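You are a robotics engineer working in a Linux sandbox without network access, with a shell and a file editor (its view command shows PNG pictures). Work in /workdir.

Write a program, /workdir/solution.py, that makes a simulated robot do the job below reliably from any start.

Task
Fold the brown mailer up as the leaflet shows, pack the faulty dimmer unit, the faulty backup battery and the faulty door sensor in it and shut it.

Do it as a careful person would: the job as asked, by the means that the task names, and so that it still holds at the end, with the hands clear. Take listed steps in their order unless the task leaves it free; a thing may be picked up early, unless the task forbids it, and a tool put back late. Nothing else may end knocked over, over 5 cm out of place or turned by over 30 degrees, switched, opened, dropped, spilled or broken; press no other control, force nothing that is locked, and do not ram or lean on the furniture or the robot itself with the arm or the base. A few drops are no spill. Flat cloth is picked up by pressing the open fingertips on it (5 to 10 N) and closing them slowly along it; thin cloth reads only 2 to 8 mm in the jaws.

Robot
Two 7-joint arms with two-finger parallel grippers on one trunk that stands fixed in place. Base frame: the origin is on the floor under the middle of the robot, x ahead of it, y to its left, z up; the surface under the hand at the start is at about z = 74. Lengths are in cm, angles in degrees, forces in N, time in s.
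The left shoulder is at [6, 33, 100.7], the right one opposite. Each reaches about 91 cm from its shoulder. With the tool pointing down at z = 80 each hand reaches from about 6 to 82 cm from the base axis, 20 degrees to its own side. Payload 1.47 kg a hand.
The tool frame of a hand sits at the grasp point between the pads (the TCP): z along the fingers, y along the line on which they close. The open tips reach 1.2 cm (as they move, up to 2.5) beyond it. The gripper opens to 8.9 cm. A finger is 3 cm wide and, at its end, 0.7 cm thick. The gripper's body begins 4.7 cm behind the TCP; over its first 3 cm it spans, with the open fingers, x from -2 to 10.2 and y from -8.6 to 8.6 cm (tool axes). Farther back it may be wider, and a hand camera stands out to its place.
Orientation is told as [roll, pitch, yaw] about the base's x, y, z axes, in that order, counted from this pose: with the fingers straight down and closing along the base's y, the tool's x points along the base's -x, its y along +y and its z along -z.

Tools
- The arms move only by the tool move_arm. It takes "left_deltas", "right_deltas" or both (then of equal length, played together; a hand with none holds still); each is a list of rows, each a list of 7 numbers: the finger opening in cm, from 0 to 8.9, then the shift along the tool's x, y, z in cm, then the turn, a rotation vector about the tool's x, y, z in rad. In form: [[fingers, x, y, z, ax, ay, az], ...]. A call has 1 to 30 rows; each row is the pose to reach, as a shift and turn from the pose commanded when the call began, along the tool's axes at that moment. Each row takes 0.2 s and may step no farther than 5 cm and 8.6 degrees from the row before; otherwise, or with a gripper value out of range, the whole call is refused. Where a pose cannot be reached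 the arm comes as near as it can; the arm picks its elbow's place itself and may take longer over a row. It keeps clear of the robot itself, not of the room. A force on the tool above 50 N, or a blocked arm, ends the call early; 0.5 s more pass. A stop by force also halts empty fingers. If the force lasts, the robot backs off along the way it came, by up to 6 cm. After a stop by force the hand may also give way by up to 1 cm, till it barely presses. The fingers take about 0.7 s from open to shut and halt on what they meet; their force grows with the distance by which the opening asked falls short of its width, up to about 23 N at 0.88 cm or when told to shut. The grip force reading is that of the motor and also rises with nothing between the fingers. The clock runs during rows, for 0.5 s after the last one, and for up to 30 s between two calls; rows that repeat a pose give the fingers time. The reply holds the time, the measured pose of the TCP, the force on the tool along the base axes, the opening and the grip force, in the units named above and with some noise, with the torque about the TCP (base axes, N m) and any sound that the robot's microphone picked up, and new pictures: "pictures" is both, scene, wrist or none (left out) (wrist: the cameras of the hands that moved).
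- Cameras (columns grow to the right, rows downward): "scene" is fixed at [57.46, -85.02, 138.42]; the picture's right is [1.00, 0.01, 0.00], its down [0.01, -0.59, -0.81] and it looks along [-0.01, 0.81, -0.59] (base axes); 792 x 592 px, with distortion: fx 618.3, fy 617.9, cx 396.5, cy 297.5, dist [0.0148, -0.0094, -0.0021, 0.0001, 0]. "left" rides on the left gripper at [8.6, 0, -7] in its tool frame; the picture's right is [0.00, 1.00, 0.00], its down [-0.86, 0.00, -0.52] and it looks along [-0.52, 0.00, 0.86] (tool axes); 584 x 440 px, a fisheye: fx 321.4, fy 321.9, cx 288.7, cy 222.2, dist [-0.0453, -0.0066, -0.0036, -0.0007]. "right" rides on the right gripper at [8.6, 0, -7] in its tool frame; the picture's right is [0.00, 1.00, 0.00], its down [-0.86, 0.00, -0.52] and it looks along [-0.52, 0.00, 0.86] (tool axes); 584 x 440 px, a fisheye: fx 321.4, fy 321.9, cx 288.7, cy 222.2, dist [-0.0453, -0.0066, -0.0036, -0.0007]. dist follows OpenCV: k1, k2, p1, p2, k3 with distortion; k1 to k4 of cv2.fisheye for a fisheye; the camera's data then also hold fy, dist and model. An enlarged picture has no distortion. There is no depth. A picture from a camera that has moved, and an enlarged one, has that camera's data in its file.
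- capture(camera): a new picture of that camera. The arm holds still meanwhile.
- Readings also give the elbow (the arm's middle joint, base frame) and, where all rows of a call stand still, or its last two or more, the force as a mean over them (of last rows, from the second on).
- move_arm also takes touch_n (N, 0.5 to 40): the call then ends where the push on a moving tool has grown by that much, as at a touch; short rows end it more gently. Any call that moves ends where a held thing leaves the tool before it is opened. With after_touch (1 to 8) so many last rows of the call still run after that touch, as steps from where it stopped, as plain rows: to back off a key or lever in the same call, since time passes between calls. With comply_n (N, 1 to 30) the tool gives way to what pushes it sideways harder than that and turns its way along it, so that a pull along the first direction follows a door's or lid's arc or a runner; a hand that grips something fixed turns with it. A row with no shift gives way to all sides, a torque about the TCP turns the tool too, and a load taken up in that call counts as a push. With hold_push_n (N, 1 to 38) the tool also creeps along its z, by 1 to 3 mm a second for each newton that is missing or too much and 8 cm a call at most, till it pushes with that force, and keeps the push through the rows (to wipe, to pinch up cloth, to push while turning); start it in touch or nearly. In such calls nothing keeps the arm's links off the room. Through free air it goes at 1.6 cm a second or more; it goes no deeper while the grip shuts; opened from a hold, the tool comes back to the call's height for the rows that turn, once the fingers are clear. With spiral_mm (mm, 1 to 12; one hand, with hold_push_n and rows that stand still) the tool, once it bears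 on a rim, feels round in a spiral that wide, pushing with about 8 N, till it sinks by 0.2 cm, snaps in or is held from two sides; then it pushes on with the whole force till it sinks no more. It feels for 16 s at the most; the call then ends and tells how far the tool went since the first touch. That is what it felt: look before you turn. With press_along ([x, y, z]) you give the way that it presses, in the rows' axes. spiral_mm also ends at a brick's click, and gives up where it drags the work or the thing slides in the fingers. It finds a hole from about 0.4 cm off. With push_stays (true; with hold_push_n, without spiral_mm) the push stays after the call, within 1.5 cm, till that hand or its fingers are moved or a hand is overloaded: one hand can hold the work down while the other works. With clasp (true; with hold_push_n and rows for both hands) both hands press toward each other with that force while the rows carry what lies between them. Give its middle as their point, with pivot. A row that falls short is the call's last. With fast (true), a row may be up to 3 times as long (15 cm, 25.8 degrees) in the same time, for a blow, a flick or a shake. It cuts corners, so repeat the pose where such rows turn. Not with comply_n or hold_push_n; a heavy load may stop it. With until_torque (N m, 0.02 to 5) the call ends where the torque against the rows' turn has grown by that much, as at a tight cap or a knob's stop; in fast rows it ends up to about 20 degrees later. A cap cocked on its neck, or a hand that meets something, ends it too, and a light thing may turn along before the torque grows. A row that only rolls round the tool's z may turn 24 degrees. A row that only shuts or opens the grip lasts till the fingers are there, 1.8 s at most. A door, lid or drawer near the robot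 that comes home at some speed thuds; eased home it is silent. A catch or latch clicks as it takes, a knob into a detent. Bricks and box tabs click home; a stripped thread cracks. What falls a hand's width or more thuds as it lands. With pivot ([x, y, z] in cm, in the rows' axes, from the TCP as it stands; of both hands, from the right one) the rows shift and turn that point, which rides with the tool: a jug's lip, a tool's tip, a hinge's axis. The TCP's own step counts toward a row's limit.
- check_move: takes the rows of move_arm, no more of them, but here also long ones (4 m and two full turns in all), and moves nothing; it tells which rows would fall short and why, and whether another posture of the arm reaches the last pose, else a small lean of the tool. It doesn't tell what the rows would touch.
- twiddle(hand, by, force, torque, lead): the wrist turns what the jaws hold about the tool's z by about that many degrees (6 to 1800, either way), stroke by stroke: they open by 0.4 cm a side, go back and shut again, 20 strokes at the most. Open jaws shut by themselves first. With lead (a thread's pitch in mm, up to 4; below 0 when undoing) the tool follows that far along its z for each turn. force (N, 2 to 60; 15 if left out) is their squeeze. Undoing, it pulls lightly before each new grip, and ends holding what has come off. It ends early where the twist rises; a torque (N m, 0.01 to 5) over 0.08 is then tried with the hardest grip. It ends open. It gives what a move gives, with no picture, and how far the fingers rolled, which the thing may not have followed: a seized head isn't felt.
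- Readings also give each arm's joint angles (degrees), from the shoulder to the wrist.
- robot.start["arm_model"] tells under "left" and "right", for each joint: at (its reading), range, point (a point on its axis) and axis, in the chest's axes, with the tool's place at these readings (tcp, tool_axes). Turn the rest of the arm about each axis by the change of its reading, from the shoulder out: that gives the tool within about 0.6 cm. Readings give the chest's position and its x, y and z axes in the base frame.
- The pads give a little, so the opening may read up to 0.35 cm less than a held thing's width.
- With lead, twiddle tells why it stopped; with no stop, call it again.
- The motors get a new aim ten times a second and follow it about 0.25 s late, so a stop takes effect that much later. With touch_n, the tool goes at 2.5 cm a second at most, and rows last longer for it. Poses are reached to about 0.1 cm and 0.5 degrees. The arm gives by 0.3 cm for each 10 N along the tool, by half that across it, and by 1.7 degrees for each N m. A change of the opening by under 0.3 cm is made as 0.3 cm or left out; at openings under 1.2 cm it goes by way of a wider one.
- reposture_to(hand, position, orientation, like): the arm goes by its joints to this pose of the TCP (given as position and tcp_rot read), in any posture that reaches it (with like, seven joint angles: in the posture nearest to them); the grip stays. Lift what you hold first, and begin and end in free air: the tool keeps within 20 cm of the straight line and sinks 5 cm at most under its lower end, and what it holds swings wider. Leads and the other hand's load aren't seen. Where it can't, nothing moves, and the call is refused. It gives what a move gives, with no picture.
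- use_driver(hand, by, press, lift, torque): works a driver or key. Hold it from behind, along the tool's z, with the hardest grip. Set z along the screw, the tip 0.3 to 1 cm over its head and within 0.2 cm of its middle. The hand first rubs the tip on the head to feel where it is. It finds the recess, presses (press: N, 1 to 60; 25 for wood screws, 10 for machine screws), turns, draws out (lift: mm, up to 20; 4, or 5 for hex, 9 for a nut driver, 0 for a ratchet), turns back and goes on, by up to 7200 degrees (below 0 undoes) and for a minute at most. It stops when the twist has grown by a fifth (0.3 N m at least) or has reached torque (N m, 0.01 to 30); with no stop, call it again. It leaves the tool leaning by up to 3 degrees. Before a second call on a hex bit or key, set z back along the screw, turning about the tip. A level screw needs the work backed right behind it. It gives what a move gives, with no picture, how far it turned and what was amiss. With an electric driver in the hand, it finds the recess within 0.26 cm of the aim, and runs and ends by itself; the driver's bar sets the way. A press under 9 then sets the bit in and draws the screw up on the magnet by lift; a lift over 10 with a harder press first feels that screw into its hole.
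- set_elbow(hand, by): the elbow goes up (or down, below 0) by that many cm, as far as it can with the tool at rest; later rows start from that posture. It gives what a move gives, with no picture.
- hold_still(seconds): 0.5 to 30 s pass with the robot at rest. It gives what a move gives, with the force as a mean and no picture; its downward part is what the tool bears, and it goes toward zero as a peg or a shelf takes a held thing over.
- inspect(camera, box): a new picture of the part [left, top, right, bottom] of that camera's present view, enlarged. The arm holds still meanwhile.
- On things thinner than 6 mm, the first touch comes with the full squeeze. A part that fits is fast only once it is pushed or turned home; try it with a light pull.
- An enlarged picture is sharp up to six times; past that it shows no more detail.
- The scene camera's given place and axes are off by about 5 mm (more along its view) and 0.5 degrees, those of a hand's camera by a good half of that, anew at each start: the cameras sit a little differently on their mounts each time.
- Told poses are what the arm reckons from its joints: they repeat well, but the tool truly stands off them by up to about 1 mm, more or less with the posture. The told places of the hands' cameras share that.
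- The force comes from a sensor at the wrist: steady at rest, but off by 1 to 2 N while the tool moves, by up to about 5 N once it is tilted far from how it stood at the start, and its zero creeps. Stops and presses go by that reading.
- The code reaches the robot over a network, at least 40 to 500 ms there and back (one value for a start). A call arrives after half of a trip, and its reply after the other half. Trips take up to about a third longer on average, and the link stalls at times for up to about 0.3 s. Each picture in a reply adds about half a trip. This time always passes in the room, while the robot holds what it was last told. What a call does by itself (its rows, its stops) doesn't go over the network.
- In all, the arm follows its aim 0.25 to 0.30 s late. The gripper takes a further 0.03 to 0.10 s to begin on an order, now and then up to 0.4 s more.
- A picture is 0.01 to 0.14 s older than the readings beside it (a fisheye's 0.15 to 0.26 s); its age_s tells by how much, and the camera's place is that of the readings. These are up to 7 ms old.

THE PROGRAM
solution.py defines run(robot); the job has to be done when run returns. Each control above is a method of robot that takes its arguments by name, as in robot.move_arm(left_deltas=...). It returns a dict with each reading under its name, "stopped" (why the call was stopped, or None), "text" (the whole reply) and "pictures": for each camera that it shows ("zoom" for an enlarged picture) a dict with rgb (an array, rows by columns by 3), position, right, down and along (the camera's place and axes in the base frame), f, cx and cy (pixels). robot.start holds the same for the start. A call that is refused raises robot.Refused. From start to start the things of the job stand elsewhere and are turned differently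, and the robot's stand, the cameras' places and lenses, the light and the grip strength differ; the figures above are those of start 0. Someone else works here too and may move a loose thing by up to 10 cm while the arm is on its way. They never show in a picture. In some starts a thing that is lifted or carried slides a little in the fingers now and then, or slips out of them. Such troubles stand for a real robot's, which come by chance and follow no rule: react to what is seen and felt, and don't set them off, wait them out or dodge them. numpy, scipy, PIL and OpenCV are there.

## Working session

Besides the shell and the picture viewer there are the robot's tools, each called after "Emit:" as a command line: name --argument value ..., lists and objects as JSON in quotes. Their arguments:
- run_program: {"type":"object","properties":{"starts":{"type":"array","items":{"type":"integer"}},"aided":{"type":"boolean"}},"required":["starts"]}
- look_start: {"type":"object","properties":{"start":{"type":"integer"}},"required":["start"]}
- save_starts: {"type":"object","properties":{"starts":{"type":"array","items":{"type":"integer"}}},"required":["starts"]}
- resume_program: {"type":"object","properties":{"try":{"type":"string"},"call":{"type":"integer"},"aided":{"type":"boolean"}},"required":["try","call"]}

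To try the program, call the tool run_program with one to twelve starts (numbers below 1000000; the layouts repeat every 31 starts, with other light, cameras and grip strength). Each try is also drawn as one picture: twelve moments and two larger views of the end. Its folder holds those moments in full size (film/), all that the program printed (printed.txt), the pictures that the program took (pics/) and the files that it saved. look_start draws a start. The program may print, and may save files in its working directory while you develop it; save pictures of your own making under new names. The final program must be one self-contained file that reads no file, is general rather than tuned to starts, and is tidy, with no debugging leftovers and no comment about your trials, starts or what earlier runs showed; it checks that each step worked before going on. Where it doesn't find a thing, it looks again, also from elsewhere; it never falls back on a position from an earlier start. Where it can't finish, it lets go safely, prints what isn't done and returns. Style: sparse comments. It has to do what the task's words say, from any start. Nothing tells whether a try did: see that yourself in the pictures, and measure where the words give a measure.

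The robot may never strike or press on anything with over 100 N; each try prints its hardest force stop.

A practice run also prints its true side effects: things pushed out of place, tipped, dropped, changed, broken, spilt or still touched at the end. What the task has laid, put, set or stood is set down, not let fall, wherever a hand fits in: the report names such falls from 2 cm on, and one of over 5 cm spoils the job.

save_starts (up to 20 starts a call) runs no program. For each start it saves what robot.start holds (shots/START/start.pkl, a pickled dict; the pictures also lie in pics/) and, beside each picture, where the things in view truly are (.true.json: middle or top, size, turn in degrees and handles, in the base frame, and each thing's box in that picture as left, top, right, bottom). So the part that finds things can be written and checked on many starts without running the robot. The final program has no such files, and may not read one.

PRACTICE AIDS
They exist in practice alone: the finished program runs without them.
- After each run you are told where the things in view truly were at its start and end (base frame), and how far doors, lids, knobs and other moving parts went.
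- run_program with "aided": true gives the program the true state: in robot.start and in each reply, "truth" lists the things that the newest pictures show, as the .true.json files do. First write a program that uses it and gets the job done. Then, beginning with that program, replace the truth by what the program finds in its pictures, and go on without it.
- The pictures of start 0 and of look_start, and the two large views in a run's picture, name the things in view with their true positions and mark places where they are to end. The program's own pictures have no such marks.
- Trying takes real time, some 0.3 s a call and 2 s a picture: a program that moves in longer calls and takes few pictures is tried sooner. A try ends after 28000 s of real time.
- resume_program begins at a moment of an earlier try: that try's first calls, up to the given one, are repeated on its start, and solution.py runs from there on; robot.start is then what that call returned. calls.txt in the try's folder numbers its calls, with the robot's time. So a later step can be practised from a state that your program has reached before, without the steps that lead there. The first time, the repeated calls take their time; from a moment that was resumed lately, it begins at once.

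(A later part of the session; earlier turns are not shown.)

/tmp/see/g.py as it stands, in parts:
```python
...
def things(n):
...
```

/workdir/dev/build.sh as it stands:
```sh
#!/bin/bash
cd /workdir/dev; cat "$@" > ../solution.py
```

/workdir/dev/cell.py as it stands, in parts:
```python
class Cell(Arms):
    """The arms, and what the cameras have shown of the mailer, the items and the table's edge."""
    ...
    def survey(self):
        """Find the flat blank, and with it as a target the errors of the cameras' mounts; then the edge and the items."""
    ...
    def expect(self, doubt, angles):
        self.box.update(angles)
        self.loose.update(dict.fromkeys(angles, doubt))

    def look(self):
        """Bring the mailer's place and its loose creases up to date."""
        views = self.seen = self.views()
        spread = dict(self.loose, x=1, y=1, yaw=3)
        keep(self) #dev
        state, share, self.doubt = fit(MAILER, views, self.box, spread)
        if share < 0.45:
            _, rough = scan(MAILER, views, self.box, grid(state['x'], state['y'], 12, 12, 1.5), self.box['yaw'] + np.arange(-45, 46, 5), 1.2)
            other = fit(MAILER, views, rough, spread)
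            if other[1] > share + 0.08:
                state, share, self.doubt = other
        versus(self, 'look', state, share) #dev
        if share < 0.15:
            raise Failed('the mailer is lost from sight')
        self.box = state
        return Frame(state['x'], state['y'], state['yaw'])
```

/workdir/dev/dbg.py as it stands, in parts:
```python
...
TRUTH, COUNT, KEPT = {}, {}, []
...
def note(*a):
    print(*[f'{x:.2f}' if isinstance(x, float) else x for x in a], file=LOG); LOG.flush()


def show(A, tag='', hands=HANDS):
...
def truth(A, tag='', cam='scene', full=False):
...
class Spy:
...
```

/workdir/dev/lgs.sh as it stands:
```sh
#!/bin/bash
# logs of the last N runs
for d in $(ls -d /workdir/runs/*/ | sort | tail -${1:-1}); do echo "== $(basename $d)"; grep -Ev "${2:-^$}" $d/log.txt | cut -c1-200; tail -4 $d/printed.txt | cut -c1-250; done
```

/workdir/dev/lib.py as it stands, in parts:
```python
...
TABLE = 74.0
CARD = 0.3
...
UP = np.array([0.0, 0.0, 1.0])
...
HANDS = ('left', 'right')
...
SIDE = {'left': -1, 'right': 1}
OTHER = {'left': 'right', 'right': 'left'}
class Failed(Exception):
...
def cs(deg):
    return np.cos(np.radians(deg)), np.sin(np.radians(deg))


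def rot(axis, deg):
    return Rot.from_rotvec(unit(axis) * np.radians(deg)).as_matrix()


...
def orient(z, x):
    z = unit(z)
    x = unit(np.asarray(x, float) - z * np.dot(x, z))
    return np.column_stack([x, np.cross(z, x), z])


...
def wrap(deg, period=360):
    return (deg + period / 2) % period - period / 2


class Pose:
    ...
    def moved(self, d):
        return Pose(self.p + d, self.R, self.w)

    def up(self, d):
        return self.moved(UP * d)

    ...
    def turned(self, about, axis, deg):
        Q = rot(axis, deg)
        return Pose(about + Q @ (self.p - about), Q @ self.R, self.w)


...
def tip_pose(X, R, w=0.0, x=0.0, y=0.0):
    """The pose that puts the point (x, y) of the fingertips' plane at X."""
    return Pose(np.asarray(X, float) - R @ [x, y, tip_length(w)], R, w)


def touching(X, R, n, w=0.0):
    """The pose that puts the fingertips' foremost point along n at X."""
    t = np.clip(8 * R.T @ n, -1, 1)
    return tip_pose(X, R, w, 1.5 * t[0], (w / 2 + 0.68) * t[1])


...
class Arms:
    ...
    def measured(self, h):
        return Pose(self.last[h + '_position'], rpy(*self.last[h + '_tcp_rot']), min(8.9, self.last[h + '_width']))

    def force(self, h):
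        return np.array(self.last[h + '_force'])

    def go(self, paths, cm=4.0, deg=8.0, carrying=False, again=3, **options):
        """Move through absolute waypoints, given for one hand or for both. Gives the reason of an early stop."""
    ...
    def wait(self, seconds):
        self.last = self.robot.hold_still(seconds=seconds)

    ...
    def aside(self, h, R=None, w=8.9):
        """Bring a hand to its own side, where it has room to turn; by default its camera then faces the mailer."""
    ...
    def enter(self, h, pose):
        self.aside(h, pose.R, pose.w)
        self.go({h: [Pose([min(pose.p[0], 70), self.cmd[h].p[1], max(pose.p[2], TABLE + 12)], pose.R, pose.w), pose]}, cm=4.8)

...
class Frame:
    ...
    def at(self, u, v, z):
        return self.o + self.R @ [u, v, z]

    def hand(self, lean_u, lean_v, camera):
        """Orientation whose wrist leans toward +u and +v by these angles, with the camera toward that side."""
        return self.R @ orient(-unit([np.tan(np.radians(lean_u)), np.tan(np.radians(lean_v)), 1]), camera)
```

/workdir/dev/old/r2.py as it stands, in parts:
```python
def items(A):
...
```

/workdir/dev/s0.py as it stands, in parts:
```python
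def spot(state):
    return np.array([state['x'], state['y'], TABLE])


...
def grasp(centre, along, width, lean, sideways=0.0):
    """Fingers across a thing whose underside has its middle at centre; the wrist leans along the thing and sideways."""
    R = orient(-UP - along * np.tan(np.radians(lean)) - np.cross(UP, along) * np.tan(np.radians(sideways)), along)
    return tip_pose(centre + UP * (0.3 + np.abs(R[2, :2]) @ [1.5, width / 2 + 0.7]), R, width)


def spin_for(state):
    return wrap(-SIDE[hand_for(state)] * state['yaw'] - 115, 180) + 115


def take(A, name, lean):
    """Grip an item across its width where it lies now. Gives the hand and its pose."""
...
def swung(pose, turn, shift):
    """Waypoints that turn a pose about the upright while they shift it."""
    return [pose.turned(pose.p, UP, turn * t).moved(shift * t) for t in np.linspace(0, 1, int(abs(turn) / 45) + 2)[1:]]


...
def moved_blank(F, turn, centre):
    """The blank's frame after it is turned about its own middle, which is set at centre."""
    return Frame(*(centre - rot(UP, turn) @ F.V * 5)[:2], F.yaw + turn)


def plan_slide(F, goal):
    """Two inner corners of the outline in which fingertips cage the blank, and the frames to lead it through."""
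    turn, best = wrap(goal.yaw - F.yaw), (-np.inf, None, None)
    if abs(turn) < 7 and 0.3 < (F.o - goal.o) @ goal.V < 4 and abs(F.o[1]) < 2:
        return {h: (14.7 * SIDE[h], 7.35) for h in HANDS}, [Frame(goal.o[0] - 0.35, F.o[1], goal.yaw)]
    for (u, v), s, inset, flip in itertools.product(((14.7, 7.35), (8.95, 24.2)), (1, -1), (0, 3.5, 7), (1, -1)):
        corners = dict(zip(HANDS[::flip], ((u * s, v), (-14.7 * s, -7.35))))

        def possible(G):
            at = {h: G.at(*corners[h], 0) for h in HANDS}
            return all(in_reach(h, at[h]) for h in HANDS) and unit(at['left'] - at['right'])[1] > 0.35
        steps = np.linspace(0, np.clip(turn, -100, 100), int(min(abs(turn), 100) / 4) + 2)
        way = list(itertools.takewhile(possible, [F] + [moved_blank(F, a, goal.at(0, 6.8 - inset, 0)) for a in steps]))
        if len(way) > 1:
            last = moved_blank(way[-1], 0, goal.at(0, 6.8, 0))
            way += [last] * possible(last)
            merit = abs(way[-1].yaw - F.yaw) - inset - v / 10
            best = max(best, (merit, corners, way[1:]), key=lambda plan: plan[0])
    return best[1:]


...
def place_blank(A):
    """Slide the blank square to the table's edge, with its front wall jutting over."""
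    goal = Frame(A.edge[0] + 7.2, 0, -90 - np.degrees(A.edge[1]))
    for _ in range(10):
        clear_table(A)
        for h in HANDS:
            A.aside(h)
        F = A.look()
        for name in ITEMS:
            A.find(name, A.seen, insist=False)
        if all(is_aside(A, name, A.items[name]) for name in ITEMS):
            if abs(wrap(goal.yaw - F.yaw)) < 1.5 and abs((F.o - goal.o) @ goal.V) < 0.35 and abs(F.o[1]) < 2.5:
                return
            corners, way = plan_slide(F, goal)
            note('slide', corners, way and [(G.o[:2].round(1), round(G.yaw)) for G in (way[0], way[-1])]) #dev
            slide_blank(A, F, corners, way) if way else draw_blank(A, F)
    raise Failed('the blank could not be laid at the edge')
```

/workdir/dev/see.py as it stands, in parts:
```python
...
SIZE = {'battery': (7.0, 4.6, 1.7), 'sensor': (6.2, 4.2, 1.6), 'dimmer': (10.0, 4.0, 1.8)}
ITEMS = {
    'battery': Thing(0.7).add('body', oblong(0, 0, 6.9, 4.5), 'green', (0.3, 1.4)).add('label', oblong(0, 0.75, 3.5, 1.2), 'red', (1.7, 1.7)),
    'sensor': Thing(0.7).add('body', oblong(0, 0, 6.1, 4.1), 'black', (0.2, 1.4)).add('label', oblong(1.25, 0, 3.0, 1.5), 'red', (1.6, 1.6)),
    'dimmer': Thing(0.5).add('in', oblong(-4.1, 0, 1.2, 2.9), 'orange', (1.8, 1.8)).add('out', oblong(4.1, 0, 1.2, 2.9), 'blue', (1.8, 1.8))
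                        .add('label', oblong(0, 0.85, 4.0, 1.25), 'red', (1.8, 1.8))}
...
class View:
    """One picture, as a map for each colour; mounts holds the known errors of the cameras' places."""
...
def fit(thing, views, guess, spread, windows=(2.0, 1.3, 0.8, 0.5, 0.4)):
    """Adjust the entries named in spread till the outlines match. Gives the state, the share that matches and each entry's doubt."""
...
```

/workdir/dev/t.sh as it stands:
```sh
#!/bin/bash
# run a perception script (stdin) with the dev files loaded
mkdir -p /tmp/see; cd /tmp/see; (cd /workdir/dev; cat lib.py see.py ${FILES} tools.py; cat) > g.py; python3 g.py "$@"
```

```bash
cd /workdir; sed -i 's/way += \[last\] \* possible(last)/way += [last] if possible(last) else []/' dev/s0.py
cat > /tmp/plan.py <<'E'
edges={7:50,12:45,13:45,18:45}
for n in range(31):
    b=things(n)['brown mailer']; F=Frame(b['centre'][0],b['centre'][1],b['yaw']); goal=Frame(edges.get(n,40)+7.2,0,-90)
    out=[]
    for k in range(6):
        if abs(wrap(goal.yaw-F.yaw))<1.5 and abs((F.o-goal.o)@goal.V)<0.4: break
        c,way=plan_slide(F,goal)
        if not way: out.append('NONE'); break
        out.append(f"{max(v for u,v in c.values()):.0f}:{way[-1].yaw-F.yaw:.0f}@{way[0].at(0,5,0)[0]-goal.o[0]+7.2:.0f}")
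        F=way[-1]
    print(n,round(wrap(-90-b['yaw'])),*out, end=' | ')
for e,x in ((50,68),(45,66),(40,66)):
  bad=[]
  for yaw in range(0,360,6):
    F=moved_blank(Frame(0,0,0),yaw,np.array([x,0,74.])); goal=Frame(e+7.2,0,-90)
    for k in range(8):
        if abs(wrap(goal.yaw-F.yaw))<1.5 and abs((F.o-goal.o)@goal.V)<0.4: break
        c,way=plan_slide(F,goal)
        if not way: k=9; break
        F=way[-1]
    bad.append(k)
  print('\n',e,x,''.join(map(str,bad)))
E
FILES="dbg.py cell.py s0.py" dev/t.sh < /tmp/plan.py
```

```text
0 -83 7:-83@14 7:0@12 | 1 51 7:51@14 7:0@12 | 2 17 7:17@14 7:0@12 | 3 -138 24:-77@14 7:-61@14 7:0@12 | 4 -161 24:-100@14 7:-61@14 7:0@12 | 5 16 7:16@14 7:0@12 | 6 23 7:23@14 7:0@12 | 7 -151 24:-85@7 7:-66@14 7:0@12 | 8 10 7:10@14 7:0@12 | 9 14 7:14@14 7:0@12 | 10 -19 7:-19@14 7:0@12 | 11 26 7:26@14 7:0@12 | 12 -35 7:-35@14 7:0@12 | 13 0 | 14 162 24:100@14 7:62@14 7:-360@12 | 15 74 7:74@14 7:0@12 | 16 93 24:35@14 7:58@14 7:-360@12 | 17 -173 24:-100@14 7:-73@14 7:0@12 | 18 51 7:51@14 7:0@12 | 19 -151 24:-92@14 7:-59@14 7:0@12 | 20 -23 7:-23@14 7:0@12 | 21 -154 24:-96@14 7:-58@14 7:0@12 | 22 20 7:20@14 7:0@12 | 23 -42 7:-42@14 7:0@12 | 24 -48 7:-48@14 7:0@12 | 25 92 24:34@14 7:58@14 7:-360@12 | 26 -12 7:-12@14 7:0@12 | 27 -15 7:-15@14 7:0@12 | 28 -8 7:-8@14 7:0@12 | 29 23 7:23@14 7:0@12 | 30 -8 7:-8@14 7:0@12 | 
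 50 68 933333333333999999933333333333999992222222222222222222229999

 45 66 333333333333399999333333333333399922222222222222222222222999

 40 66 333333333333399999333333333333399922222222222222222222222999
```

```bash
cd /workdir; sed -i 's/\[Frame(goal.o\[0\] - 0.35, F.o\[1\], goal.yaw)\]/[Frame(goal.o[0] - 0.35, F.o[1], F.yaw + turn)]/' dev/s0.py
python3 - <<'E'
s=open('dev/s0.py').read()
s=s.replace("and abs(F.o[1]) < 2.5:\n                return\n","and abs(F.o[1]) < 2.5:\n                return F\n")
open('dev/s0.py','w').write(s)
s=open('dev/cell.py').read()
s=s.replace("""        if share < 0.15:
""","""        state = rescue(self, state); share = max(share, 0.2 * ('x' in TRUTH)) #dev
        if share < 0.15:
""")
open('dev/cell.py','w').write(s)
E
cat >> dev/dbg.py <<'E'


RESCUE = True


def rescue(A, state):
    if RESCUE and 'x' in TRUTH:
        if np.hypot(state['x'] - TRUTH['x'], state['y'] - TRUTH['y']) > 0.5 or abs(wrap(state['yaw'] - TRUTH['yaw'])) > 2.5:
            note('   BAD POSE')
            state = dict(state, x=TRUTH['x'], y=TRUTH['y'], yaw=TRUTH['yaw'])
    return state
E
cat > dev/f1.py <<'E'


def both(part, angle):
    return {f'{h} {part}': angle for h in HANDS}


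def lid_push(F, angle, r, u, yaw, pitch):
    """The right fingertips bear on the lid, r from the back wall's crease, when that wall stands at this angle."""
    c, s = cs(angle)
    n = UP * c - F.V * s
    R = orient((-F.U * cs(yaw)[0] - F.V * cs(yaw)[1]) * cs(pitch)[0] - UP * cs(pitch)[1], UP)
    return touching(F.at(u, 5.41, 0.15) + (F.V * c + UP * s) * r - n * 0.15, R, n)


SWEEP = [(40, 11.5, 7.5, 3, 5), (50, 11.5, 7.5, 6, 5), (60, 11.5, 7.5, 10, 5), (75, 11.5, 7.5, 13, 5), (90, 11.5, 7.5, 15, 5),
         (105, 11, 7, 18, 10), (120, 10, 6.5, 20, 20), (132, 8.5, 5.5, 15, 35), (138, 7.2, 4.5, 10, 45), (141, 6.3, 4, 5, 50)]


def raise_back(A, F):
    """Rock the blank over the table's edge, reach under the lid, and break the back wall's crease."""
    R = F.hand(0, -30, [0, -1, 0])
    lever, base = (tip_pose(F.at(0, v, CARD), R, 8.9, 1.5, 0) for v in (-11.5, -1.5))
    under = lambda u: lid_push(F, 33, 11.5, u, 0, 7)
    A.enter('left', lever.up(10))
    A.enter('right', under(22).up(6))
    A.go({'left': lever.up(0.5), 'right': under(17)})
    A.go({'left': lever.up(-2.5)}, cm=0.4)
    truth(A, 'seesaw') #dev
    A.go({'right': under(7.5)}, cm=2)
    A.go({'left': [lever.up(k) for k in (-2, -1.5, -1, -0.5, 0, 5)]}, cm=2)
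    A.go({'left': [base.up(4), base.up(3), base.up(2)]})
    A.press('left', base, 16)
    truth(A, 'held') #dev
    A.go({'right': [lid_push(F, *k) for k in SWEEP[:6] + SWEEP[4::-1]]}, cm=1.8)
    A.go({'left': [base.up(2), base.moved(-F.V * 6 + UP * 8), base.moved(-F.U * 22 - F.V * 6 + UP * 10)]})
    A.expect(8, {'back': 41})
    A.expect(3, {'lid': 0})


def overfold_back(A, F):
    """Hold a side flap down and fold the back wall so far that it springs back to upright."""
    flap = lambda F: tip_pose(F.at(-18.5, 0, CARD), F.hand(-25, 0, [-1, 0, 0]), 8.9, 1.5, 0)
    A.enter('left', flap(F).up(8))
    A.press('left', flap(A.look()), 30)
    show(A, 'flap held', 'left') #dev
    F = A.look()
    flat = lid_push(F, *SWEEP[-1]).up(-2.6)
    A.go({'right': [lid_push(F, *k) for k in SWEEP[2:]] + [flat.up(k) for k in (2, 1.5, 1, 0.5, 0)]}, cm=1.5)
    for _ in range(3):
        short = A.measured('right').p[2] - flat.p[2]
        if short > 0.1 and A.force('right')[2] < 32:
            A.go({'right': [A.cmd['right'].up(-min(short, 0.5))] * 3})
    A.wait(8)
    show(A, 'fold'); truth(A, 'fold') #dev
    A.go({'right': [lid_push(F, *k) for k in SWEEP[:2:-1]] + [lid_push(F, 75, 11.5, 18, 5, 0)]}, cm=1.8)
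    A.go({'left': A.cmd['left'].up(8)})
    A.aside('right')
    A.expect(6, {'back': 96})
    A.expect(20, both('back ear', -41))
    return A.look()


def wall_grip(F, h, angle=90, w=0.0, over=3.8):
    """The front wall's edge, raised to that angle, lies on the front finger's pad."""
    s, lean = SIDE[h], min(28, 90 - angle)
    R = rot(F.U, lean) @ F.hand(20 * s, 0, [s, 0, 0])
    edge = F.at(6.2 * s, -5.41 - 7.2 * cs(angle)[0], 0.15 + 7.2 * cs(angle)[1])
    inward = rot(F.U, lean) @ F.V
    return tip_pose(edge + inward * (w / 2 - 0.15 * min(w, 1)), R, w).back(-over)


def raise_front(A, F):
    """The right hand holds the base down; the left lifts the jutting front wall and keeps hold of it."""
    base = tip_pose(F.at(4, -0.5, CARD), F.hand(30, 0, [1, 0, 0]), 0.0, 1.5, 0)
    A.enter('right', base.back(9).moved(-F.V * 5))
    truth(A, 'in') #dev
    A.go({'right': [base.back(6).moved(-F.V * 2), base.back(3)]})
    A.press('right', base, 20)
    show(A, 'base held', 'right') #dev
    F = A.look()
    start = wall_grip(F, 'left', 0, 8.9, 2.4).moved(-F.V * 2.6)
    A.enter('left', start.up(9))
    way = [wall_grip(F, 'left', a, 8.9 - max(0, a - 30) / 12, 2.4 + max(0, a - 50) / 28) for a in range(0, 91, 6)]
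    A.go({'left': [start, start.moved(F.V * 1.8)] + way}, cm=2)
    A.go({'left': [wall_grip(F, 'left', 90, w) for w in (3, 2, 1, 0, 0, 0)]})
    A.go({'right': [base.up(1), base.back(10)]})
    show(A, 'free', 'left') #dev
    A.aside('right')
    A.expect(3, {'front': 90})
    return A.look()


def ears(A, F, h):
    s = SIDE[h]

    def finger(u, v, z, lean, toward, spin):
        heading = lambda deg: F.U * s * cs(deg)[0] - F.V * cs(deg)[1]
        return tip_pose(F.at(u * s, v, z), orient(-heading(toward) * cs(lean)[1] - UP * cs(lean)[0], heading(spin)))
    back = [finger(*k) for k in (
        (11.0, 13.0, 2.6, 45, 0, 0), (11.0, 9.5, 2.6, 45, 0, 0), (12.2, 7.6, 2.6, 45, 0, 0), (12.5, 6.0, 2.6, 45, 15, 20),
        (12.3, 4.5, 2.6, 40, 30, 45), (11.7, 3.4, 2.6, 32, 45, 65), (10.7, 2.6, 2.6, 26, 60, 78), (9.5, 2.0, 2.6, 23, 70, 78),
        (8.2, 1.8, 2.4, 23, 75, 78), (6.9, 2.0, 2.2, 23, 78, 78), (5.8, 2.6, 2.2, 23, 78, 78))]
    front = [finger(*k, 15, 0, 0) for k in (
        (16.8, 0, 3.2), (16.8, -8.6, 3.2), (12.2, -8.6, 3.2), (12.4, -6.0, 3.2), (12.2, -4.3, 3.2), (11.6, -3.2, 3.2),
        (10.6, -2.5, 3.2), (9.4, -2.2, 3.4), (8.2, -2.1, 3.8), (6.9, -2.3, 4.3), (5.7, -2.9, 4.6))]
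    A.enter(h, back[0].moved(F.U * s * 10 + UP * 3))
    for way in (back, front):
        A.go({h: way}, cm=3)
        A.wait(3)
        show(A, 'ear', h); truth(A, 'ear') #dev
        A.go({h: way[:5:-1] + [way[6].moved(F.U * s * 3)]})
    A.aside(h)
    A.expect(8, {f'{h} front ear': 88, f'{h} back ear': 88, 'back': 85})
    return A.look()


def nudge_back(A, F, h):
    s = SIDE[h]
    at = lambda u, v: tip_pose(F.at(u * s, v, 13.0), F.hand(45 * s, 0, [s, 0, 0]))
    A.enter(h, at(21, 11.5))
    A.go({h: at(12, 11.5)})
    A.go({h: at(12, 7.55)}, cm=1.0)
    A.wait(2)
    A.go({h: [at(12, 9), at(21, 9)]})
    A.aside(h)
    A.expect(4, {'back': 88})
    return A.look()


def take_wall(A, F, h):
    grip = wall_grip(F, h, 90, 0.0)
    wide = grip.width(3.0)
    A.enter(h, wide.back(7))
    A.go({h: [wide, grip, grip, grip, grip]}, cm=2)
    show(A, 'both on wall') #dev
    let_go(A, OTHER[h])
    A.aside(OTHER[h])
    return A.look()


def let_go(A, h, w=4.0, back=8):
    at = A.cmd[h].width(w)
    A.go({h: [at, at, at, at.back(back)]}, cm=3)


def side_wall(A, F, h):
    s, other = SIDE[h], OTHER[h]

    def finger(a, z, lean, w, y):
        """The leading finger's point y from its pad (toward its back) goes to (a, z)."""
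        R = F.hand(lean * s, 0, [0, -1, 0])
        inward = -np.sign(R[:, 1] @ F.U * s)
        return tip_pose(F.at(a * s, -1.6, z), R, w, 0, inward * (w / 2 + y))

    def lift(angle, rise=0.0):
        c, k = cs(angle)
        lean, w = 35 - 10 * angle / 90, np.clip((angle - 30) / 6, 0, 8.9)
        if angle < 60:
            return finger(8.83 + 15.2 * c, 15.2 * k + rise, lean, w, 1.3).back(-2.4)
        return finger(8.98 + 12.9 * c, 12.9 * k, lean, w, 0.7)

    def roll(angle):
        c, k = cs(angle)
        lean = min(30, (180 - angle) / 2)
        w = min(8.9, 2 * 5.3 * cs((180 - angle) / 2)[1] + 1.6)
        return finger(8.83 - 0.85 * angle / 180 - 5.3 * k, 7.45 + 0.3 * k + 5.3 * c, lean, w, 0.7 * (angle < 90))
    level = A.cmd[other]
    tilted = lambda deg: level.turned(F.at(-8.83 * s, 0, 0), F.V, -s * deg)
    A.enter(h, lift(0, 3.2).moved(F.U * s * 2.5 + UP * 6))
    A.go({other: tilted(6), h: lift(0, 3.2).moved(F.U * s * 2.5)}, cm=2, deg=2)
    A.go({h: [lift(0, 3.2), lift(15), lift(20), lift(25), lift(30)], other: [tilted(k) for k in (6, 6, 4, 2, 0)]}, cm=1)
    A.go({h: [lift(a) for a in range(35, 91, 5)]})
    truth(A, 'up', other) #dev
    A.go({h: [roll(a) for a in range(10, 91, 10)]})
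    A.go({h: [roll(a) for a in range(100, 151, 10)]})
    pinch = tip_pose(F.at(8.485 * s, -1.6, 1.8), F.hand(0, 0, [0, -1, 0]), 0.0)
    rocked = lambda deg, w=0: pinch.turned(F.at(8.485 * s, 0, 1.8), F.V, s * deg).width(w)
    A.go({h: [roll(155), roll(160)]})
    truth(A, '160', other) #dev
    A.go({h: [tip_pose(F.at(7.6 * s, -1.6, 1.8), pinch.R, 3.0), tip_pose(F.at(7.8 * s, -1.6, 1.8), pinch.R, 2.4)]})
    A.go({h: [pinch.moved(-F.U * s * 0.3)] * 4})
    A.go({h: [rocked(k) for k in (2, 4, 6, 8, 8)]})
    A.go({h: [rocked(k) for k in (6, 3, 0, 0)]})
    A.go({h: [rocked(k).up(-0.3) for k in (-2, -4, -6, -6)]})
    show(A, 'inward'); truth(A, 'inward') #dev
    A.go({h: [pinch.up(-0.3)] * 2})
    A.box.update({f'{h} outer': 90, f'{h} top': 80, f'{h} inner': 100, f'{h} front ear': 90, f'{h} back ear': 90})
    for part in ('front ear', 'back ear'):
        A.loose.pop(f'{h} {part}')


def fold(A):
    F = place_blank(A)
    note('PLACED', A.robot.n, A.last['time_s']) #dev
    raise_back(A, F)
    F = overfold_back(A, F)
    F = raise_front(A, F)
    F = ears(A, F, 'right')
    F = take_wall(A, F, 'right')
    F = ears(A, F, 'left')
    F = nudge_back(A, F, 'left')
    clicks = A.clicks
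    side_wall(A, F, 'left')
    if A.clicks - clicks < 2:
        raise Failed('left side not latched')
    let_go(A, 'right')
    A.aside('right')
    F = A.look()
    side_wall(A, F, 'right')
    if A.clicks - clicks < 4:
        raise Failed('right side not latched')
    A.go({h: A.cmd[h].moved(F.V * np.clip(58.5 - F.o[0], 0, 4) + UP * 0.3) for h in HANDS}, cm=1)
    A.box['x'] += np.clip(58.5 - F.o[0], 0, 4)
    for h in HANDS:
        let_go(A, h)
        A.aside(h)
    note('FOLDED', A.robot.n, A.last['time_s']) #dev
    return A.look()
E
cat > dev/f2.py <<'E'


def in_hand(A, h, name, grip):
    """Where the item would lie if the hand went back to the pose in which it gripped it."""
    A.wait(0.5)
    picture, now = dict(A.robot.capture(camera=h)['pictures'][h]), A.measured(h)
    Q = grip.R @ now.R.T
    picture.update({k: Q @ picture[k] for k in ('right', 'down', 'along')}, position=grip.p + Q @ (picture['position'] - now.p))
    state, share, _ = fit(ITEMS[name], [View(h, picture, A.mounts)], A.items[name], dict(x=0.5, y=0.5, z=0.3, yaw=3), (1.3, 0.8, 0.5, 0.4))
    note('   in hand', (spot(state) - spot(A.items[name])).round(2)[:2], state['z'], wrap(state['yaw'] - A.items[name]['yaw']), share) #dev
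    return state if share > 0.4 else A.items[name]


def pack(A, F, name, level):
    """Lay an item on the pile in the box; the dimmer is so long that it has to lie aslant."""
    _, width, thick = SIZE[name]
    aslant, lean, tilt, v = (52, 17, 7, 0.6) if name == 'dimmer' else (0, 10, 0, 0.3)
    h, grip = take(A, name, lean)
    s, item = SIDE[h], A.items[name]
    to = -F.V * cs(aslant)[0] - F.U * s * cs(aslant)[1]
    front = np.cross(UP, to) * s
    put = grasp(F.at(0, v, level), to, width, lean).turned(F.at(0, v, level) + front * width / 2, np.cross(UP, front), tilt).width(0)
    over = put.up(8.4 - level).moved(-F.V * 1.2)
    beside = over.moved(F.U * s * 19)
    way = swung(grip.up(2.5), -s * (aslant - spin_for(item)), (beside.p + F.U * s * 10 - grip.p) * [1, 1, 0])
    stop = A.go({h: [grip.up(2.5)] + way + [beside.up(-5.5)]}, carrying=True)
    if not stop:
        slid = put.R @ grip.R.T @ (spot(in_hand(A, h, name, grip)) - spot(item))
        put, over = put.moved(-slid), over.moved(-slid)
        stop = A.go({h: [beside, over, put.up(7.6 - level).moved(-F.V * 0.3), put.up(1)]}, carrying=True)
    if stop:
        raise Failed('slipped')
    show(A, 'in', h); truth(A, 'in') #dev
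    A.go({h: [put.up(0.3), put.up(-0.3), put.up(-0.3)]}, cm=0.4, touch_n=4, carrying=True)
    show(A, 'set', h) #dev
    free = A.cmd[h].width(width + 0.8)
    A.go({h: [free] * 3 + [free.up(4), over.width(free.w).up(1), beside.width(free.w).up(2)]})
    A.aside(h)
    return level + thick


def hold_side(A, F, h):
    s = SIDE[h]
    grip = tip_pose(F.at(8.5 * s, -1.3, 4.2), F.hand(0, -24, [0, -1, 0]), 1.0)
    wide = grip.width(3.2)
    A.enter(h, wide.back(7))
    A.go({h: [wide, wide] + [grip.width(0)] * 4}, cm=2)
    show(A, 'side held', h) #dev


def tuck(A, F, h):
    s = SIDE[h]
    hinge = F.at(0, 5.41, 17.92)
    grip = tip_pose(hinge + F.U * s * 4.7 + UP * 3.6, orient(-F.U * s * cs(20)[0] - UP * cs(20)[1], -UP))
    at = lambda deg, w=0: grip.turned(hinge, F.U, deg).width(w)
    A.enter(h, at(0, 5).back(8))
    A.go({h: [at(0, 5)] + [at(0)] * 4}, cm=3)
    show(A, 'tuck held', h) #dev
    A.go({h: [at(k) for k in range(8, 113, 8)]})
    truth(A, 'tuck') #dev
    A.go({h: [at(k) for k in range(104, 55, -8)] + [at(56, 4)] * 3 + [at(56, 4).back(9)]})
    A.expect(8, {'tuck': 56})


def wing(A, F, h):
    s = SIDE[h]

    def roll(angle):
        c, k = cs(angle)
        w = max(4.5 * k + 0.3 + 0.6 * (angle < 115), 3.0 * (angle < 90))
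        R = orient(-F.U * s, UP)
        corner = F.at((7.71 + 4.5 * c + 0.15 * k) * s, 5.41 - 4.5 * k + 0.15 * c + 1.2 * max(c, 0), 11.6)
        return tip_pose(corner + F.V * w / 2, R, w)
    start = roll(0).moved(F.V * 2)
    A.enter(h, start.back(8))
    A.go({h: [start] + [roll(a) for a in range(0, 91, 15)]}, cm=3)
    A.go({h: [roll(a) for a in range(100, 161, 10)] + [roll(162)] * 2})
    A.wait(4)
    truth(A, 'wing') #dev
    A.go({h: [roll(a) for a in range(150, 79, -14)] + [roll(80).back(9)]})
    A.expect(8, {f'{h} wing': 94})


def shut(A, F, h):
    s = SIDE[h]
    flat = lambda v, z: F.V * v + UP * z

    def jaws(lid, bend, lean, slack=0.0):
        """One fingertip on the lid and the other on the tuck flap."""
        (c, k), (C, K) = cs(lid), cs(lid + bend)
        corner, down = F.at(0, 5.41, 7.45) + flat(-k, c) * 10.47, flat(cs(lean)[1], -cs(lean)[0])
        across = flat(cs(lean)[0], cs(lean)[1])
        on_tuck = corner + flat(-K, C) * min(4.8, corner[2] - TABLE - 8.1) + flat(C, K) * 0.15
        outer = flat(c, k)
        w = max((0.15 + (corner - on_tuck) @ outer) / (across @ outer), (corner - on_tuck) @ across + 0.15) + slack
        return tip_pose(on_tuck + across * w / 2, orient(down, F.U * s), w)

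    def press(lid, r, w, lean):
        c, k = cs(lid)
        R = orient(flat(cs(lean)[1], -cs(lean)[0]), F.U * s)
        return tip_pose(F.at(0, 5.41, 7.45) + flat(-k, c) * r + flat(c, k) * 0.15 - flat(*cs(lean)) * w / 2, R, w)
    start = jaws(0, 45, -12, 1.5)
    A.enter(h, start.up(4).moved(F.U * s * 3))
    A.go({h: [start.up(3), start] + [jaws(0, b, -12, 1.0) for b in range(55, 106, 10)] + [jaws(2, 113, -12, 0.3)]}, cm=3)
    A.go({h: [jaws(a, 115, a / 2 - 12) for a in range(6, 49, 6)]})
    A.go({h: [jaws(a, 115, a / 2 - 12) for a in (52, 56, 60, 64, 66)]})
    truth(A, '66', OTHER[h]) #dev
    A.go({h: [press(66 + 1.2 * k, 6.0, min(8.9, 5.0 + 0.4 * k), 21 - 2.1 * k) for k in range(1, 11)]})
    A.go({h: [press(a, 6, 8.9, 0) for a in range(80, 97, 2)]})
    A.wait(8)
    show(A, 'down', h); truth(A, 'down', OTHER[h]) #dev
    A.go({h: [A.cmd[h].up(k) for k in (0.3, 0.6, 1, 2, 6)]})
    A.aside(h)
    A.expect(4, {'lid': 90, 'tuck': 90})


def finish(A, F):
    level = CARD
    for name in SIZE:
        level = pack(A, F, name, level)
        F = A.look()
        note('   T', name, TRUTH.get(name)) #dev
    note('PACKED', A.robot.n, A.last['time_s']) #dev
    hold_side(A, F, 'left')
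    F = A.look()
    tuck(A, F, 'right')
    wing(A, F, 'right')
    A.aside('right')
    F = A.look()
    hold_side(A, F, 'right')
    let_go(A, 'left', 3.2)
    A.aside('left')
    F = A.look()
    wing(A, F, 'left')
    let_go(A, 'right', 3.2)
    for h in HANDS:
        A.aside(h)
    F = A.look()
    note('WINGS', A.robot.n) #dev
    shut(A, F, 'left')
    A.look()
    truth(A, 'end', full=True) #dev
E
cat > dev/main.py <<'E'


def run(robot):
    robot = Spy(robot) #dev
    A = Cell(robot)
    try:
        A.survey()
        finish(A, fold(A))
    except Failed as trouble:
        print('Not done:', trouble)
        note('FAILED', trouble); truth(A, 'failed', full=True) #dev
E
cat > dev/b.sh <<'E'
#!/bin/bash
cd /workdir; dev/build.sh lib.py see.py dbg.py cell.py s0.py f1.py f2.py ${1:-main.py}; python3 -m pyflakes solution.py 2>/dev/null || python3 -c "import ast;ast.parse(open('solution.py').read())"
E
chmod +x dev/b.sh; dev/b.sh
```

```text
(no output)
```

Emit:
run_program --starts '[2,16]' --aided true

```text
start 2: the program ran to its end; ended at 200 s after 115 calls; force stops 0; side effects: none; picture: runs/044_start2/film.png
truly, at the start (base frame, cm): brown mailer middle [52.8, 7.9, 74.1], turned -107.0 degrees; faulty dimmer unit middle [81.6, 16.7, 74.9], turned -6.0 degrees; brown mailer inside top [53.1, 7.8, 74.3], turned -107.0 degrees; faulty backup battery middle [78.9, 36.0, 74.8], turned -28.0 degrees; faulty door sensor middle [69.6, -28.0, 74.8], turned 173.0 degrees; brown mailer right inner wall middle [46.6, -11.5, 74.1], turned to 0.0 degrees (shut 90.0, open 0.0); brown mailer right wall top middle [47.8, -7.8, 74.1], turned to 0.0 degrees (shut 90.0, open 0.0); brown mailer right outer wall middle [49.0, -4.0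, 74.1], turned to -0.0 degrees (shut 90.0, open 0.0); brown mailer right front ear middle [41.0, 0.2, 74.1], turned to -0.0 degrees (shut 90.0, open 0.0); brown mailer right back ear middle [58.0, -5.1, 74.1], turned to 0.0 degrees (shut 90.0, open 0.0); brown mailer left inner wall middle [58.9, 27.4, 74.1], turned to 0.0 degrees (shut 90.0, open 0.0); brown mailer left wall top middle [57.7, 23.7, 74.1], turned to 0.0 degrees (shut 90.0, open 0.0); brown mailer left outer wall middle [56.5, 19.9, 74.1], turned to -0.0 degrees (shut 90.0, open 0.0); brown mailer left front ear middle [47.5, 21.0, 74.1], turned to -0.0 degrees (shut 90.0, open 0.0); brown mailer front wall middle [44.2, 10.7, 74.1], turned to -0.0 degrees (shut 90.0, open 0.0); brown mailer right lid wing middle [66.7, -7.4, 74.1], turned to 0.0 degrees (shut 90.0, open 0.0)
truly, at the end (base frame, cm): brown mailer middle [47.3, -0.5, 74.2], turned -90.0 degrees; faulty dimmer unit middle [58.4, 42.5, 74.9], turned -90.0 degrees; brown mailer inside top [47.7, -0.5, 74.3], turned -90.0 degrees; faulty backup battery middle [48.8, 42.8, 74.8], turned -90.0 degrees; faulty door sensor middle [49.0, -43.2, 74.8], turned -90.0 degrees; brown mailer left inner wall middle [47.3, 19.9, 74.2], turned to 0.0 degrees (shut 90.0, open 0.0); brown mailer left wall top middle [47.3, 16.0, 74.2], turned to 0.0 degrees (shut 90.0, open 0.0); brown mailer left front ear middle [38.4, 10.4, 74.1], turned to 0.0 degrees (shut 90.0, open 0.0); brown mailer left outer wall middle [47.3, 12.0, 74.2], turned to -0.0 degrees (shut 90.0, open 0.0); brown mailer right inner wall middle [47.2, -20.9, 74.2], turned to 0.0 degrees (shut 90.0, open 0.0); brown mailer right wall top middle [47.2, -17.0, 74.2], turned to 0.0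 degrees (shut 90.0, open 0.0); brown mailer left back ear middle [56.2, 10.4, 74.2], turned to 0.0 degrees (shut 90.0, open 0.0); brown mailer right outer wall middle [47.2, -13.0, 74.2], turned to -0.0 degrees (shut 90.0, open 0.0); brown mailer right back ear middle [56.1, -11.4, 74.2], turned to 0.0 degrees (shut 90.0, open 0.0); brown mailer right front ear middle [38.3, -11.4, 74.1], turned to 0.0 degrees (shut 90.0, open 0.0); brown mailer right lid wing middle [65.1, -11.0, 74.2], turned to 0.0 degrees (shut 90.0, open 0.0)
truly, parts that move: brown mailer right inner wall turns from 90 (shut) to 0 (open) degrees: 0 at the start, 0 to 0 on the way, 0 at the end; brown mailer right wall top turns from 90 (shut) to 0 (open) degrees: 0 at the start, 0 to 0 on the way, 0 at the end; brown mailer right outer wall turns from 90 (shut) to 0 (open) degrees: -0 at the start, -0 to -0 on the way, -0 at the end; brown mailer right front ear turns from 90 (shut) to 0 (open) degrees: -0 at the start, -0 to -0 on the way, 0 at the end; brown mailer right back ear turns from 90 (shut) to 0 (open) degrees: 0 at the start, -0.1 to 0 on the way, 0 at the end; brown mailer left inner wall turns from 90 (shut) to 0 (open) degrees: 0 at the start, 0 to 0 on the way, 0 at the end; brown mailer left wall top turns from 90 (shut) to 0 (open) degrees: 0 at the start, 0 to 0 on the way, 0 at the end; brown mailer left outer wall turns from 90 (shut) to 0 (open) degrees: -0 at the start, -0 to -0 on the way, -0 at the end
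Not done: the left hand cannot reach its place

start 16: the program ran to its end; ended at 267 s after 176 calls; force stops 0; side effects: none; picture: runs/044_start16/film.png
truly, at the start (base frame, cm): brown mailer middle [62.2, 4.3, 74.1], turned 177.0 degrees; faulty dimmer unit middle [47.9, 37.2, 74.9], turned 123.0 degrees; brown mailer inside top [62.2, 3.9, 74.3], turned 177.0 degrees; faulty backup battery middle [60.1, 29.2, 74.8], turned -73.0 degrees; faulty door sensor middle [47.8, -24.8, 74.8], turned 70.0 degrees; brown mailer right back ear middle [50.9, -4.0, 74.1], turned to 0.0 degrees (shut 90.0, open 0.0); brown mailer right lid wing middle [50.9, -13.0, 74.1], turned to 0.0 degrees (shut 90.0, open 0.0); brown mailer right wall top middle [45.8, 5.2, 74.1], turned to 0.0 degrees (shut 90.0, open 0.0); brown mailer right outer wall middle [49.7, 5.0, 74.1], turned to -0.0 degrees (shut 90.0, open 0.0); brown mailer right inner wall middle [41.8, 5.4, 74.1], turned to 0.0 degrees (shut 90.0, open 0.0); brown mailer back wall middle [61.8, -4.7, 74.1], turned to -0.0 degrees (shut 90.0, open 0.0); brown mailer lid middle [61.3, -13.6, 74.1], turned to -0.0 degrees (shut 90.0, open 0.0); brown mailer tuck flap middle [60.8, -22.1, 74.1], turned to -0.0 degrees (shut 90.0, open 0.0); brown mailer right front ear middle [51.8, 13.8, 74.1], turned to -0.0 degrees (shut 90.0, open 0.0); brown mailer front wall middle [62.7, 13.3, 74.1], turned to 0.0 degrees (shut 90.0, open 0.0); brown mailer left lid wing middle [71.7, -14.1, 74.1], turned to 0.0 degrees (shut 90.0, open 0.0)
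truly, at the end (base frame, cm): brown mailer middle [47.2, -0.4, 74.2], turned -90.0 degrees; faulty dimmer unit middle [49.2, 43.0, 74.9], turned 90.0 degrees; brown mailer inside top [47.6, -0.4, 74.3], turned -90.0 degrees; faulty backup battery middle [59.1, 42.9, 74.8], turned -90.0 degrees; faulty door sensor middle [49.0, -43.0, 74.8], turned 90.0 degrees; brown mailer left inner wall middle [47.2, 20.0, 74.2], turned to 0.0 degrees (shut 90.0, open 0.0); brown mailer left wall top middle [47.2, 16.0, 74.2], turned to 0.0 degrees (shut 90.0, open 0.0); brown mailer left front ear middle [38.3, 10.5, 74.2], turned to 0.1 degrees (shut 90.0, open 0.0); brown mailer left outer wall middle [47.2, 12.1, 74.2], turned to -0.0 degrees (shut 90.0, open 0.0); brown mailer right inner wall middle [47.2, -20.8, 74.2], turned to -0.0 degrees (shut 90.0, open 0.0); brown mailer right wall top middle [47.2, -16.9, 74.2], turned to 0.0 degrees (shut 90.0, open 0.0); brown mailer left back ear middle [56.1, 10.4, 74.2], turned to 0.1 degrees (shut 90.0, open 0.0); brown mailer right outer wall middle [47.2, -12.9, 74.2], turned to -0.0 degrees (shut 90.0, open 0.0); brown mailer right back ear middle [56.1, -11.3, 74.2], turned to 0.0 degrees (shut 90.0, open 0.0); brown mailer right front ear middle [38.3, -11.3, 74.1], turned to 0.0 degrees (shut 90.0, open 0.0); brown mailer right lid wing middle [65.1, -10.9, 74.2], turned to 0.0 degrees (shut 90.0, open 0.0)
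truly, parts that move: brown mailer right back ear turns from 90 (shut) to 0 (open) degrees: 0 at the start, -0.1 to 0.1 on the way, 0 at the end; brown mailer right lid wing turns from 90 (shut) to 0 (open) degrees: 0 at the start, 0 to 0.1 on the way, 0 at the end; brown mailer right wall top turns from 90 (shut) to 0 (open) degrees: 0 at the start, -2 to 0 on the way, 0 at the end; brown mailer right outer wall turns from 90 (shut) to 0 (open) degrees: -0 at the start, -0 to 0.8 on the way, -0 at the end; brown mailer right inner wall turns from 90 (shut) to 0 (open) degrees: 0 at the start, -2.4 to 0 on the way, -0 at the end; brown mailer back wall turns from 90 (shut) to 0 (open) degrees: -0 at the start, -1.4 to 0.1 on the way, 0 at the end; brown mailer lid turns from 90 (shut) to 0 (open) degrees: -0 at the start, -0 to 0.8 on the way, -0 at the end; brown mailer tuck flap turns from 90 (shut) to 0 (open) degrees: -0 at the start, -0 to 0.1 on the way, 0.1 at the end
Not done: the left hand cannot reach its place
```

```bash
cd /workdir; dev/lgs.sh 2 '^   (battery|sensor|dimmer)'
```

```text
== 044_start16
survey 0.94 scene:-0.34,0.31,0.19,0.13,0.01,-0.23 left:0.07,0.09,0.26,-0.17,-0.05,0.14 right:-0.20,-0.26,0.28,0.13,0.17,0.02
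edge [4.00565351e+01 1.16181833e-03]
   survey[16] 62.2,4.3,177 err 0.0,0.0,-0.1 0.94
[26] taken t=38 | L w4.00
[28] put t=41 | L w4.00 STOP  row 3 (le
[40] taken t=56 | L w4.60
[42] put t=60 | L w4.60 STOP  row 3 (le
[56] taken t=81 | R w4.20
[58] put t=85 | R w4.20 STOP  row 3 (ri
   look[68] 62.2,4.3,177 err 0.0,0.0,-0.0 0.86
slide {'right': (-8.95, 24.2), 'left': (14.7, -7.35)} [(array([54.3,  5. ]), 177), (array([51.4,  4.2]), 212)]
   look[77] 62.2,4.4,177 err -0.0,0.1,-0.1 0.84
[79] caged t=112 | L w0.00 | R w0.00
[80] slid t=117 | L w0.00 | R F-1,-1,3 w0.00
   look[89] 59.8,5.1,-169 err 0.1,0.0,0.2 tilt1 0.81
slide {'right': (14.7, 7.35), 'left': (-14.7, -7.35)} [(array([53.1,  4.9]), 191), (array([49.1, -0. ]), 270)]
   look[98] 59.7,5.2,-169 err 0.0,0.1,0.3 tilt1 0.94
[100] caged t=149 | L e0.3 0d w0.00 | R w0.00
[101] slid t=156 | L w0.00 | R F-2,-0,6 w0.00
   look[110] 54.0,4.9,-142 err -0.0,-0.0,-0.5 0.87
slide {'right': (14.7, 7.35), 'left': (-14.7, -7.35)} [(array([51.,  4.]), 218), (array([49.1, -0. ]), 270)]
   look[119] 54.0,4.9,-142 err -0.0,-0.0,-0.5 0.82
[121] caged t=184 | L w0.00 | R w0.00
[122] slid t=188 | L F1,1,4 w0.00 | R F-3,-1,8 w0.00
   look[131] 49.8,-0.1,-99 err -0.1,0.0,-0.0 0.88
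slide {'right': (14.7, 7.35), 'left': (-14.7, -7.35)} [(array([49.1,  0.8]), 261), (array([49.1, -0. ]), 270)]
   look[140] 49.8,-0.1,-99 err -0.1,0.0,-0.0 0.86
[142] caged t=216 | L w0.00 | R w0.00
[143] slid t=217 | L w0.00 | R F-2,0,4 w0.00
   look[152] 49.9,-0.3,-95 err -0.0,-0.0,0.2 0.88
slide {'left': (-14.7, 7.35), 'right': (14.7, 7.35)} [(array([46.9, -0.3]), 270), (array([46.9, -0.3]), 270)]
   look[161] 49.9,-0.3,-95 err -0.0,0.0,0.2 0.87
[163] caged t=245 | L w0.00 | R w0.00
[164] slid t=246 | L w0.00 | R w0.00
   look[173] 47.1,-0.4,-90 err -0.1,-0.0,-0.2 0.89
PLACED 173 257.70
     # 175 move_arm left hand out of reach, approached as far as the arm can: row 5 (row 5: the arm would meet the robot's body; short by 3.1 cm and 0
FAILED the left hand cannot reach its place
   T failed 47.2,-0.4,-90 
Not done: the left hand cannot reach its place
== 044_start2
survey 0.93 scene:-0.40,0.42,-0.72,-0.04,-0.09,0.10 left:0.07,-0.35,-0.07,-0.20,0.03,-0.18 right:0.18,-0.02,-0.48,-0.12,0.40,0.13
edge [4.00786050e+01 3.99819092e-04]
   survey[16] 52.8,7.9,-108 err -0.0,0.0,-0.6 0.93
[26] taken t=46 | L w4.60
[28] put t=50 | L w4.60 STOP  row 3 (le
[42] taken t=75 | R F0,-0,3 w4.20
[44] put t=81 | R w4.20 STOP  row 3 (ri
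[58] taken t=107 | L w4.00
[60] put t=112 | L w4.00
   look[70] 52.8,7.9,-108 err -0.0,0.0,-0.6 0.85
slide {'right': (14.7, 7.35), 'left': (-14.7, -7.35)} [(array([49.3,  1.5]), 252), (array([49.1, -0. ]), 270)]
   look[79] 52.8,7.9,-108 err -0.0,0.0,-0.6 0.87
[81] caged t=142 | L w0.00 | R w0.00
[82] slid t=144 | L w0.00 | R F-2,-1,6 w0.00
   look[91] 49.1,-0.3,-95 err -0.0,-0.1,-0.4 0.79
slide {'left': (-14.7, 7.35), 'right': (14.7, 7.35)} [(array([46.9, -0.3]), 270), (array([46.9, -0.3]), 270)]
   look[100] 49.1,-0.3,-95 err 0.0,-0.1,-0.4 0.87
[102] caged t=176 | L w0.00 | R w0.00
[103] slid t=178 | L w0.00 | R w0.00
   look[112] 47.2,-0.5,-90 err -0.1,-0.0,-0.3 0.80
PLACED 112 190.10
     # 114 move_arm left hand out of reach, approached as far as the arm can: row 5 (row 5: the arm would meet the robot's body; short by 2.0 cm and 0
FAILED the left hand cannot reach its place
   T failed 47.3,-0.5,-90 
Not done: the left hand cannot reach its place
```

```bash
cd /workdir; cat > dev/x1.py <<'E'


def probe(A, h, tag, poses):
    c = A.cmd[h]
    rows = [[float(q.w), *(c.R.T @ (q.p - c.p)).tolist(), *Rot.from_matrix(c.R.T @ q.R).as_rotvec().tolist()] for q in poses]
    r = A.robot.robot.check_move(**{h + '_deltas': rows})
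    note(tag, r['text'].replace('\n', ' ')[:330])


def run(robot):
    A = Cell(Spy(robot))
    for h in HANDS:
        A.aside(h)
    F = Frame(47.2, 0, -90)
    via = lambda p: [Pose([p.p[0], 34, max(86, p.p[2])], p.R, p.w), p]
    for lean in (30, 20, 10, 0):
        R = F.hand(0, -lean, [0, -1, 0])
        lever, base = (tip_pose(F.at(0, v, CARD), R, 8.9, 1.5, 0) for v in (-11.5, -1.5))
        A.aside('left', R)
        note(A.last['left_joint angles'])
        probe(A, 'left', f'lever {lean}', via(lever.up(10)) + [lever.up(-2.5), base.up(4), base])
        probe(A, 'left', f'direct {lean}', [Pose([50, 0, 90], R, 8.9), lever.up(5), lever.up(-2.5), base.up(4), base])
    start = wall_grip(F, 'left', 0, 8.9, 2.4).moved(-F.V * 2.6)
    A.aside('left', start.R)
    note(A.last['left_joint angles'], start.p)
    way = [wall_grip(F, 'left', a, 8.9 - max(0, a - 30) / 12, 2.4 + max(0, a - 50) / 28) for a in range(0, 91, 15)]
    probe(A, 'left', 'front', via(start.up(9)) + [start] + way)
    probe(A, 'left', 'front direct', [start.up(9), start] + way)
    note(robot.start['text'][:1500])
E
dev/b.sh x1.py
```

```text
(no output)
```

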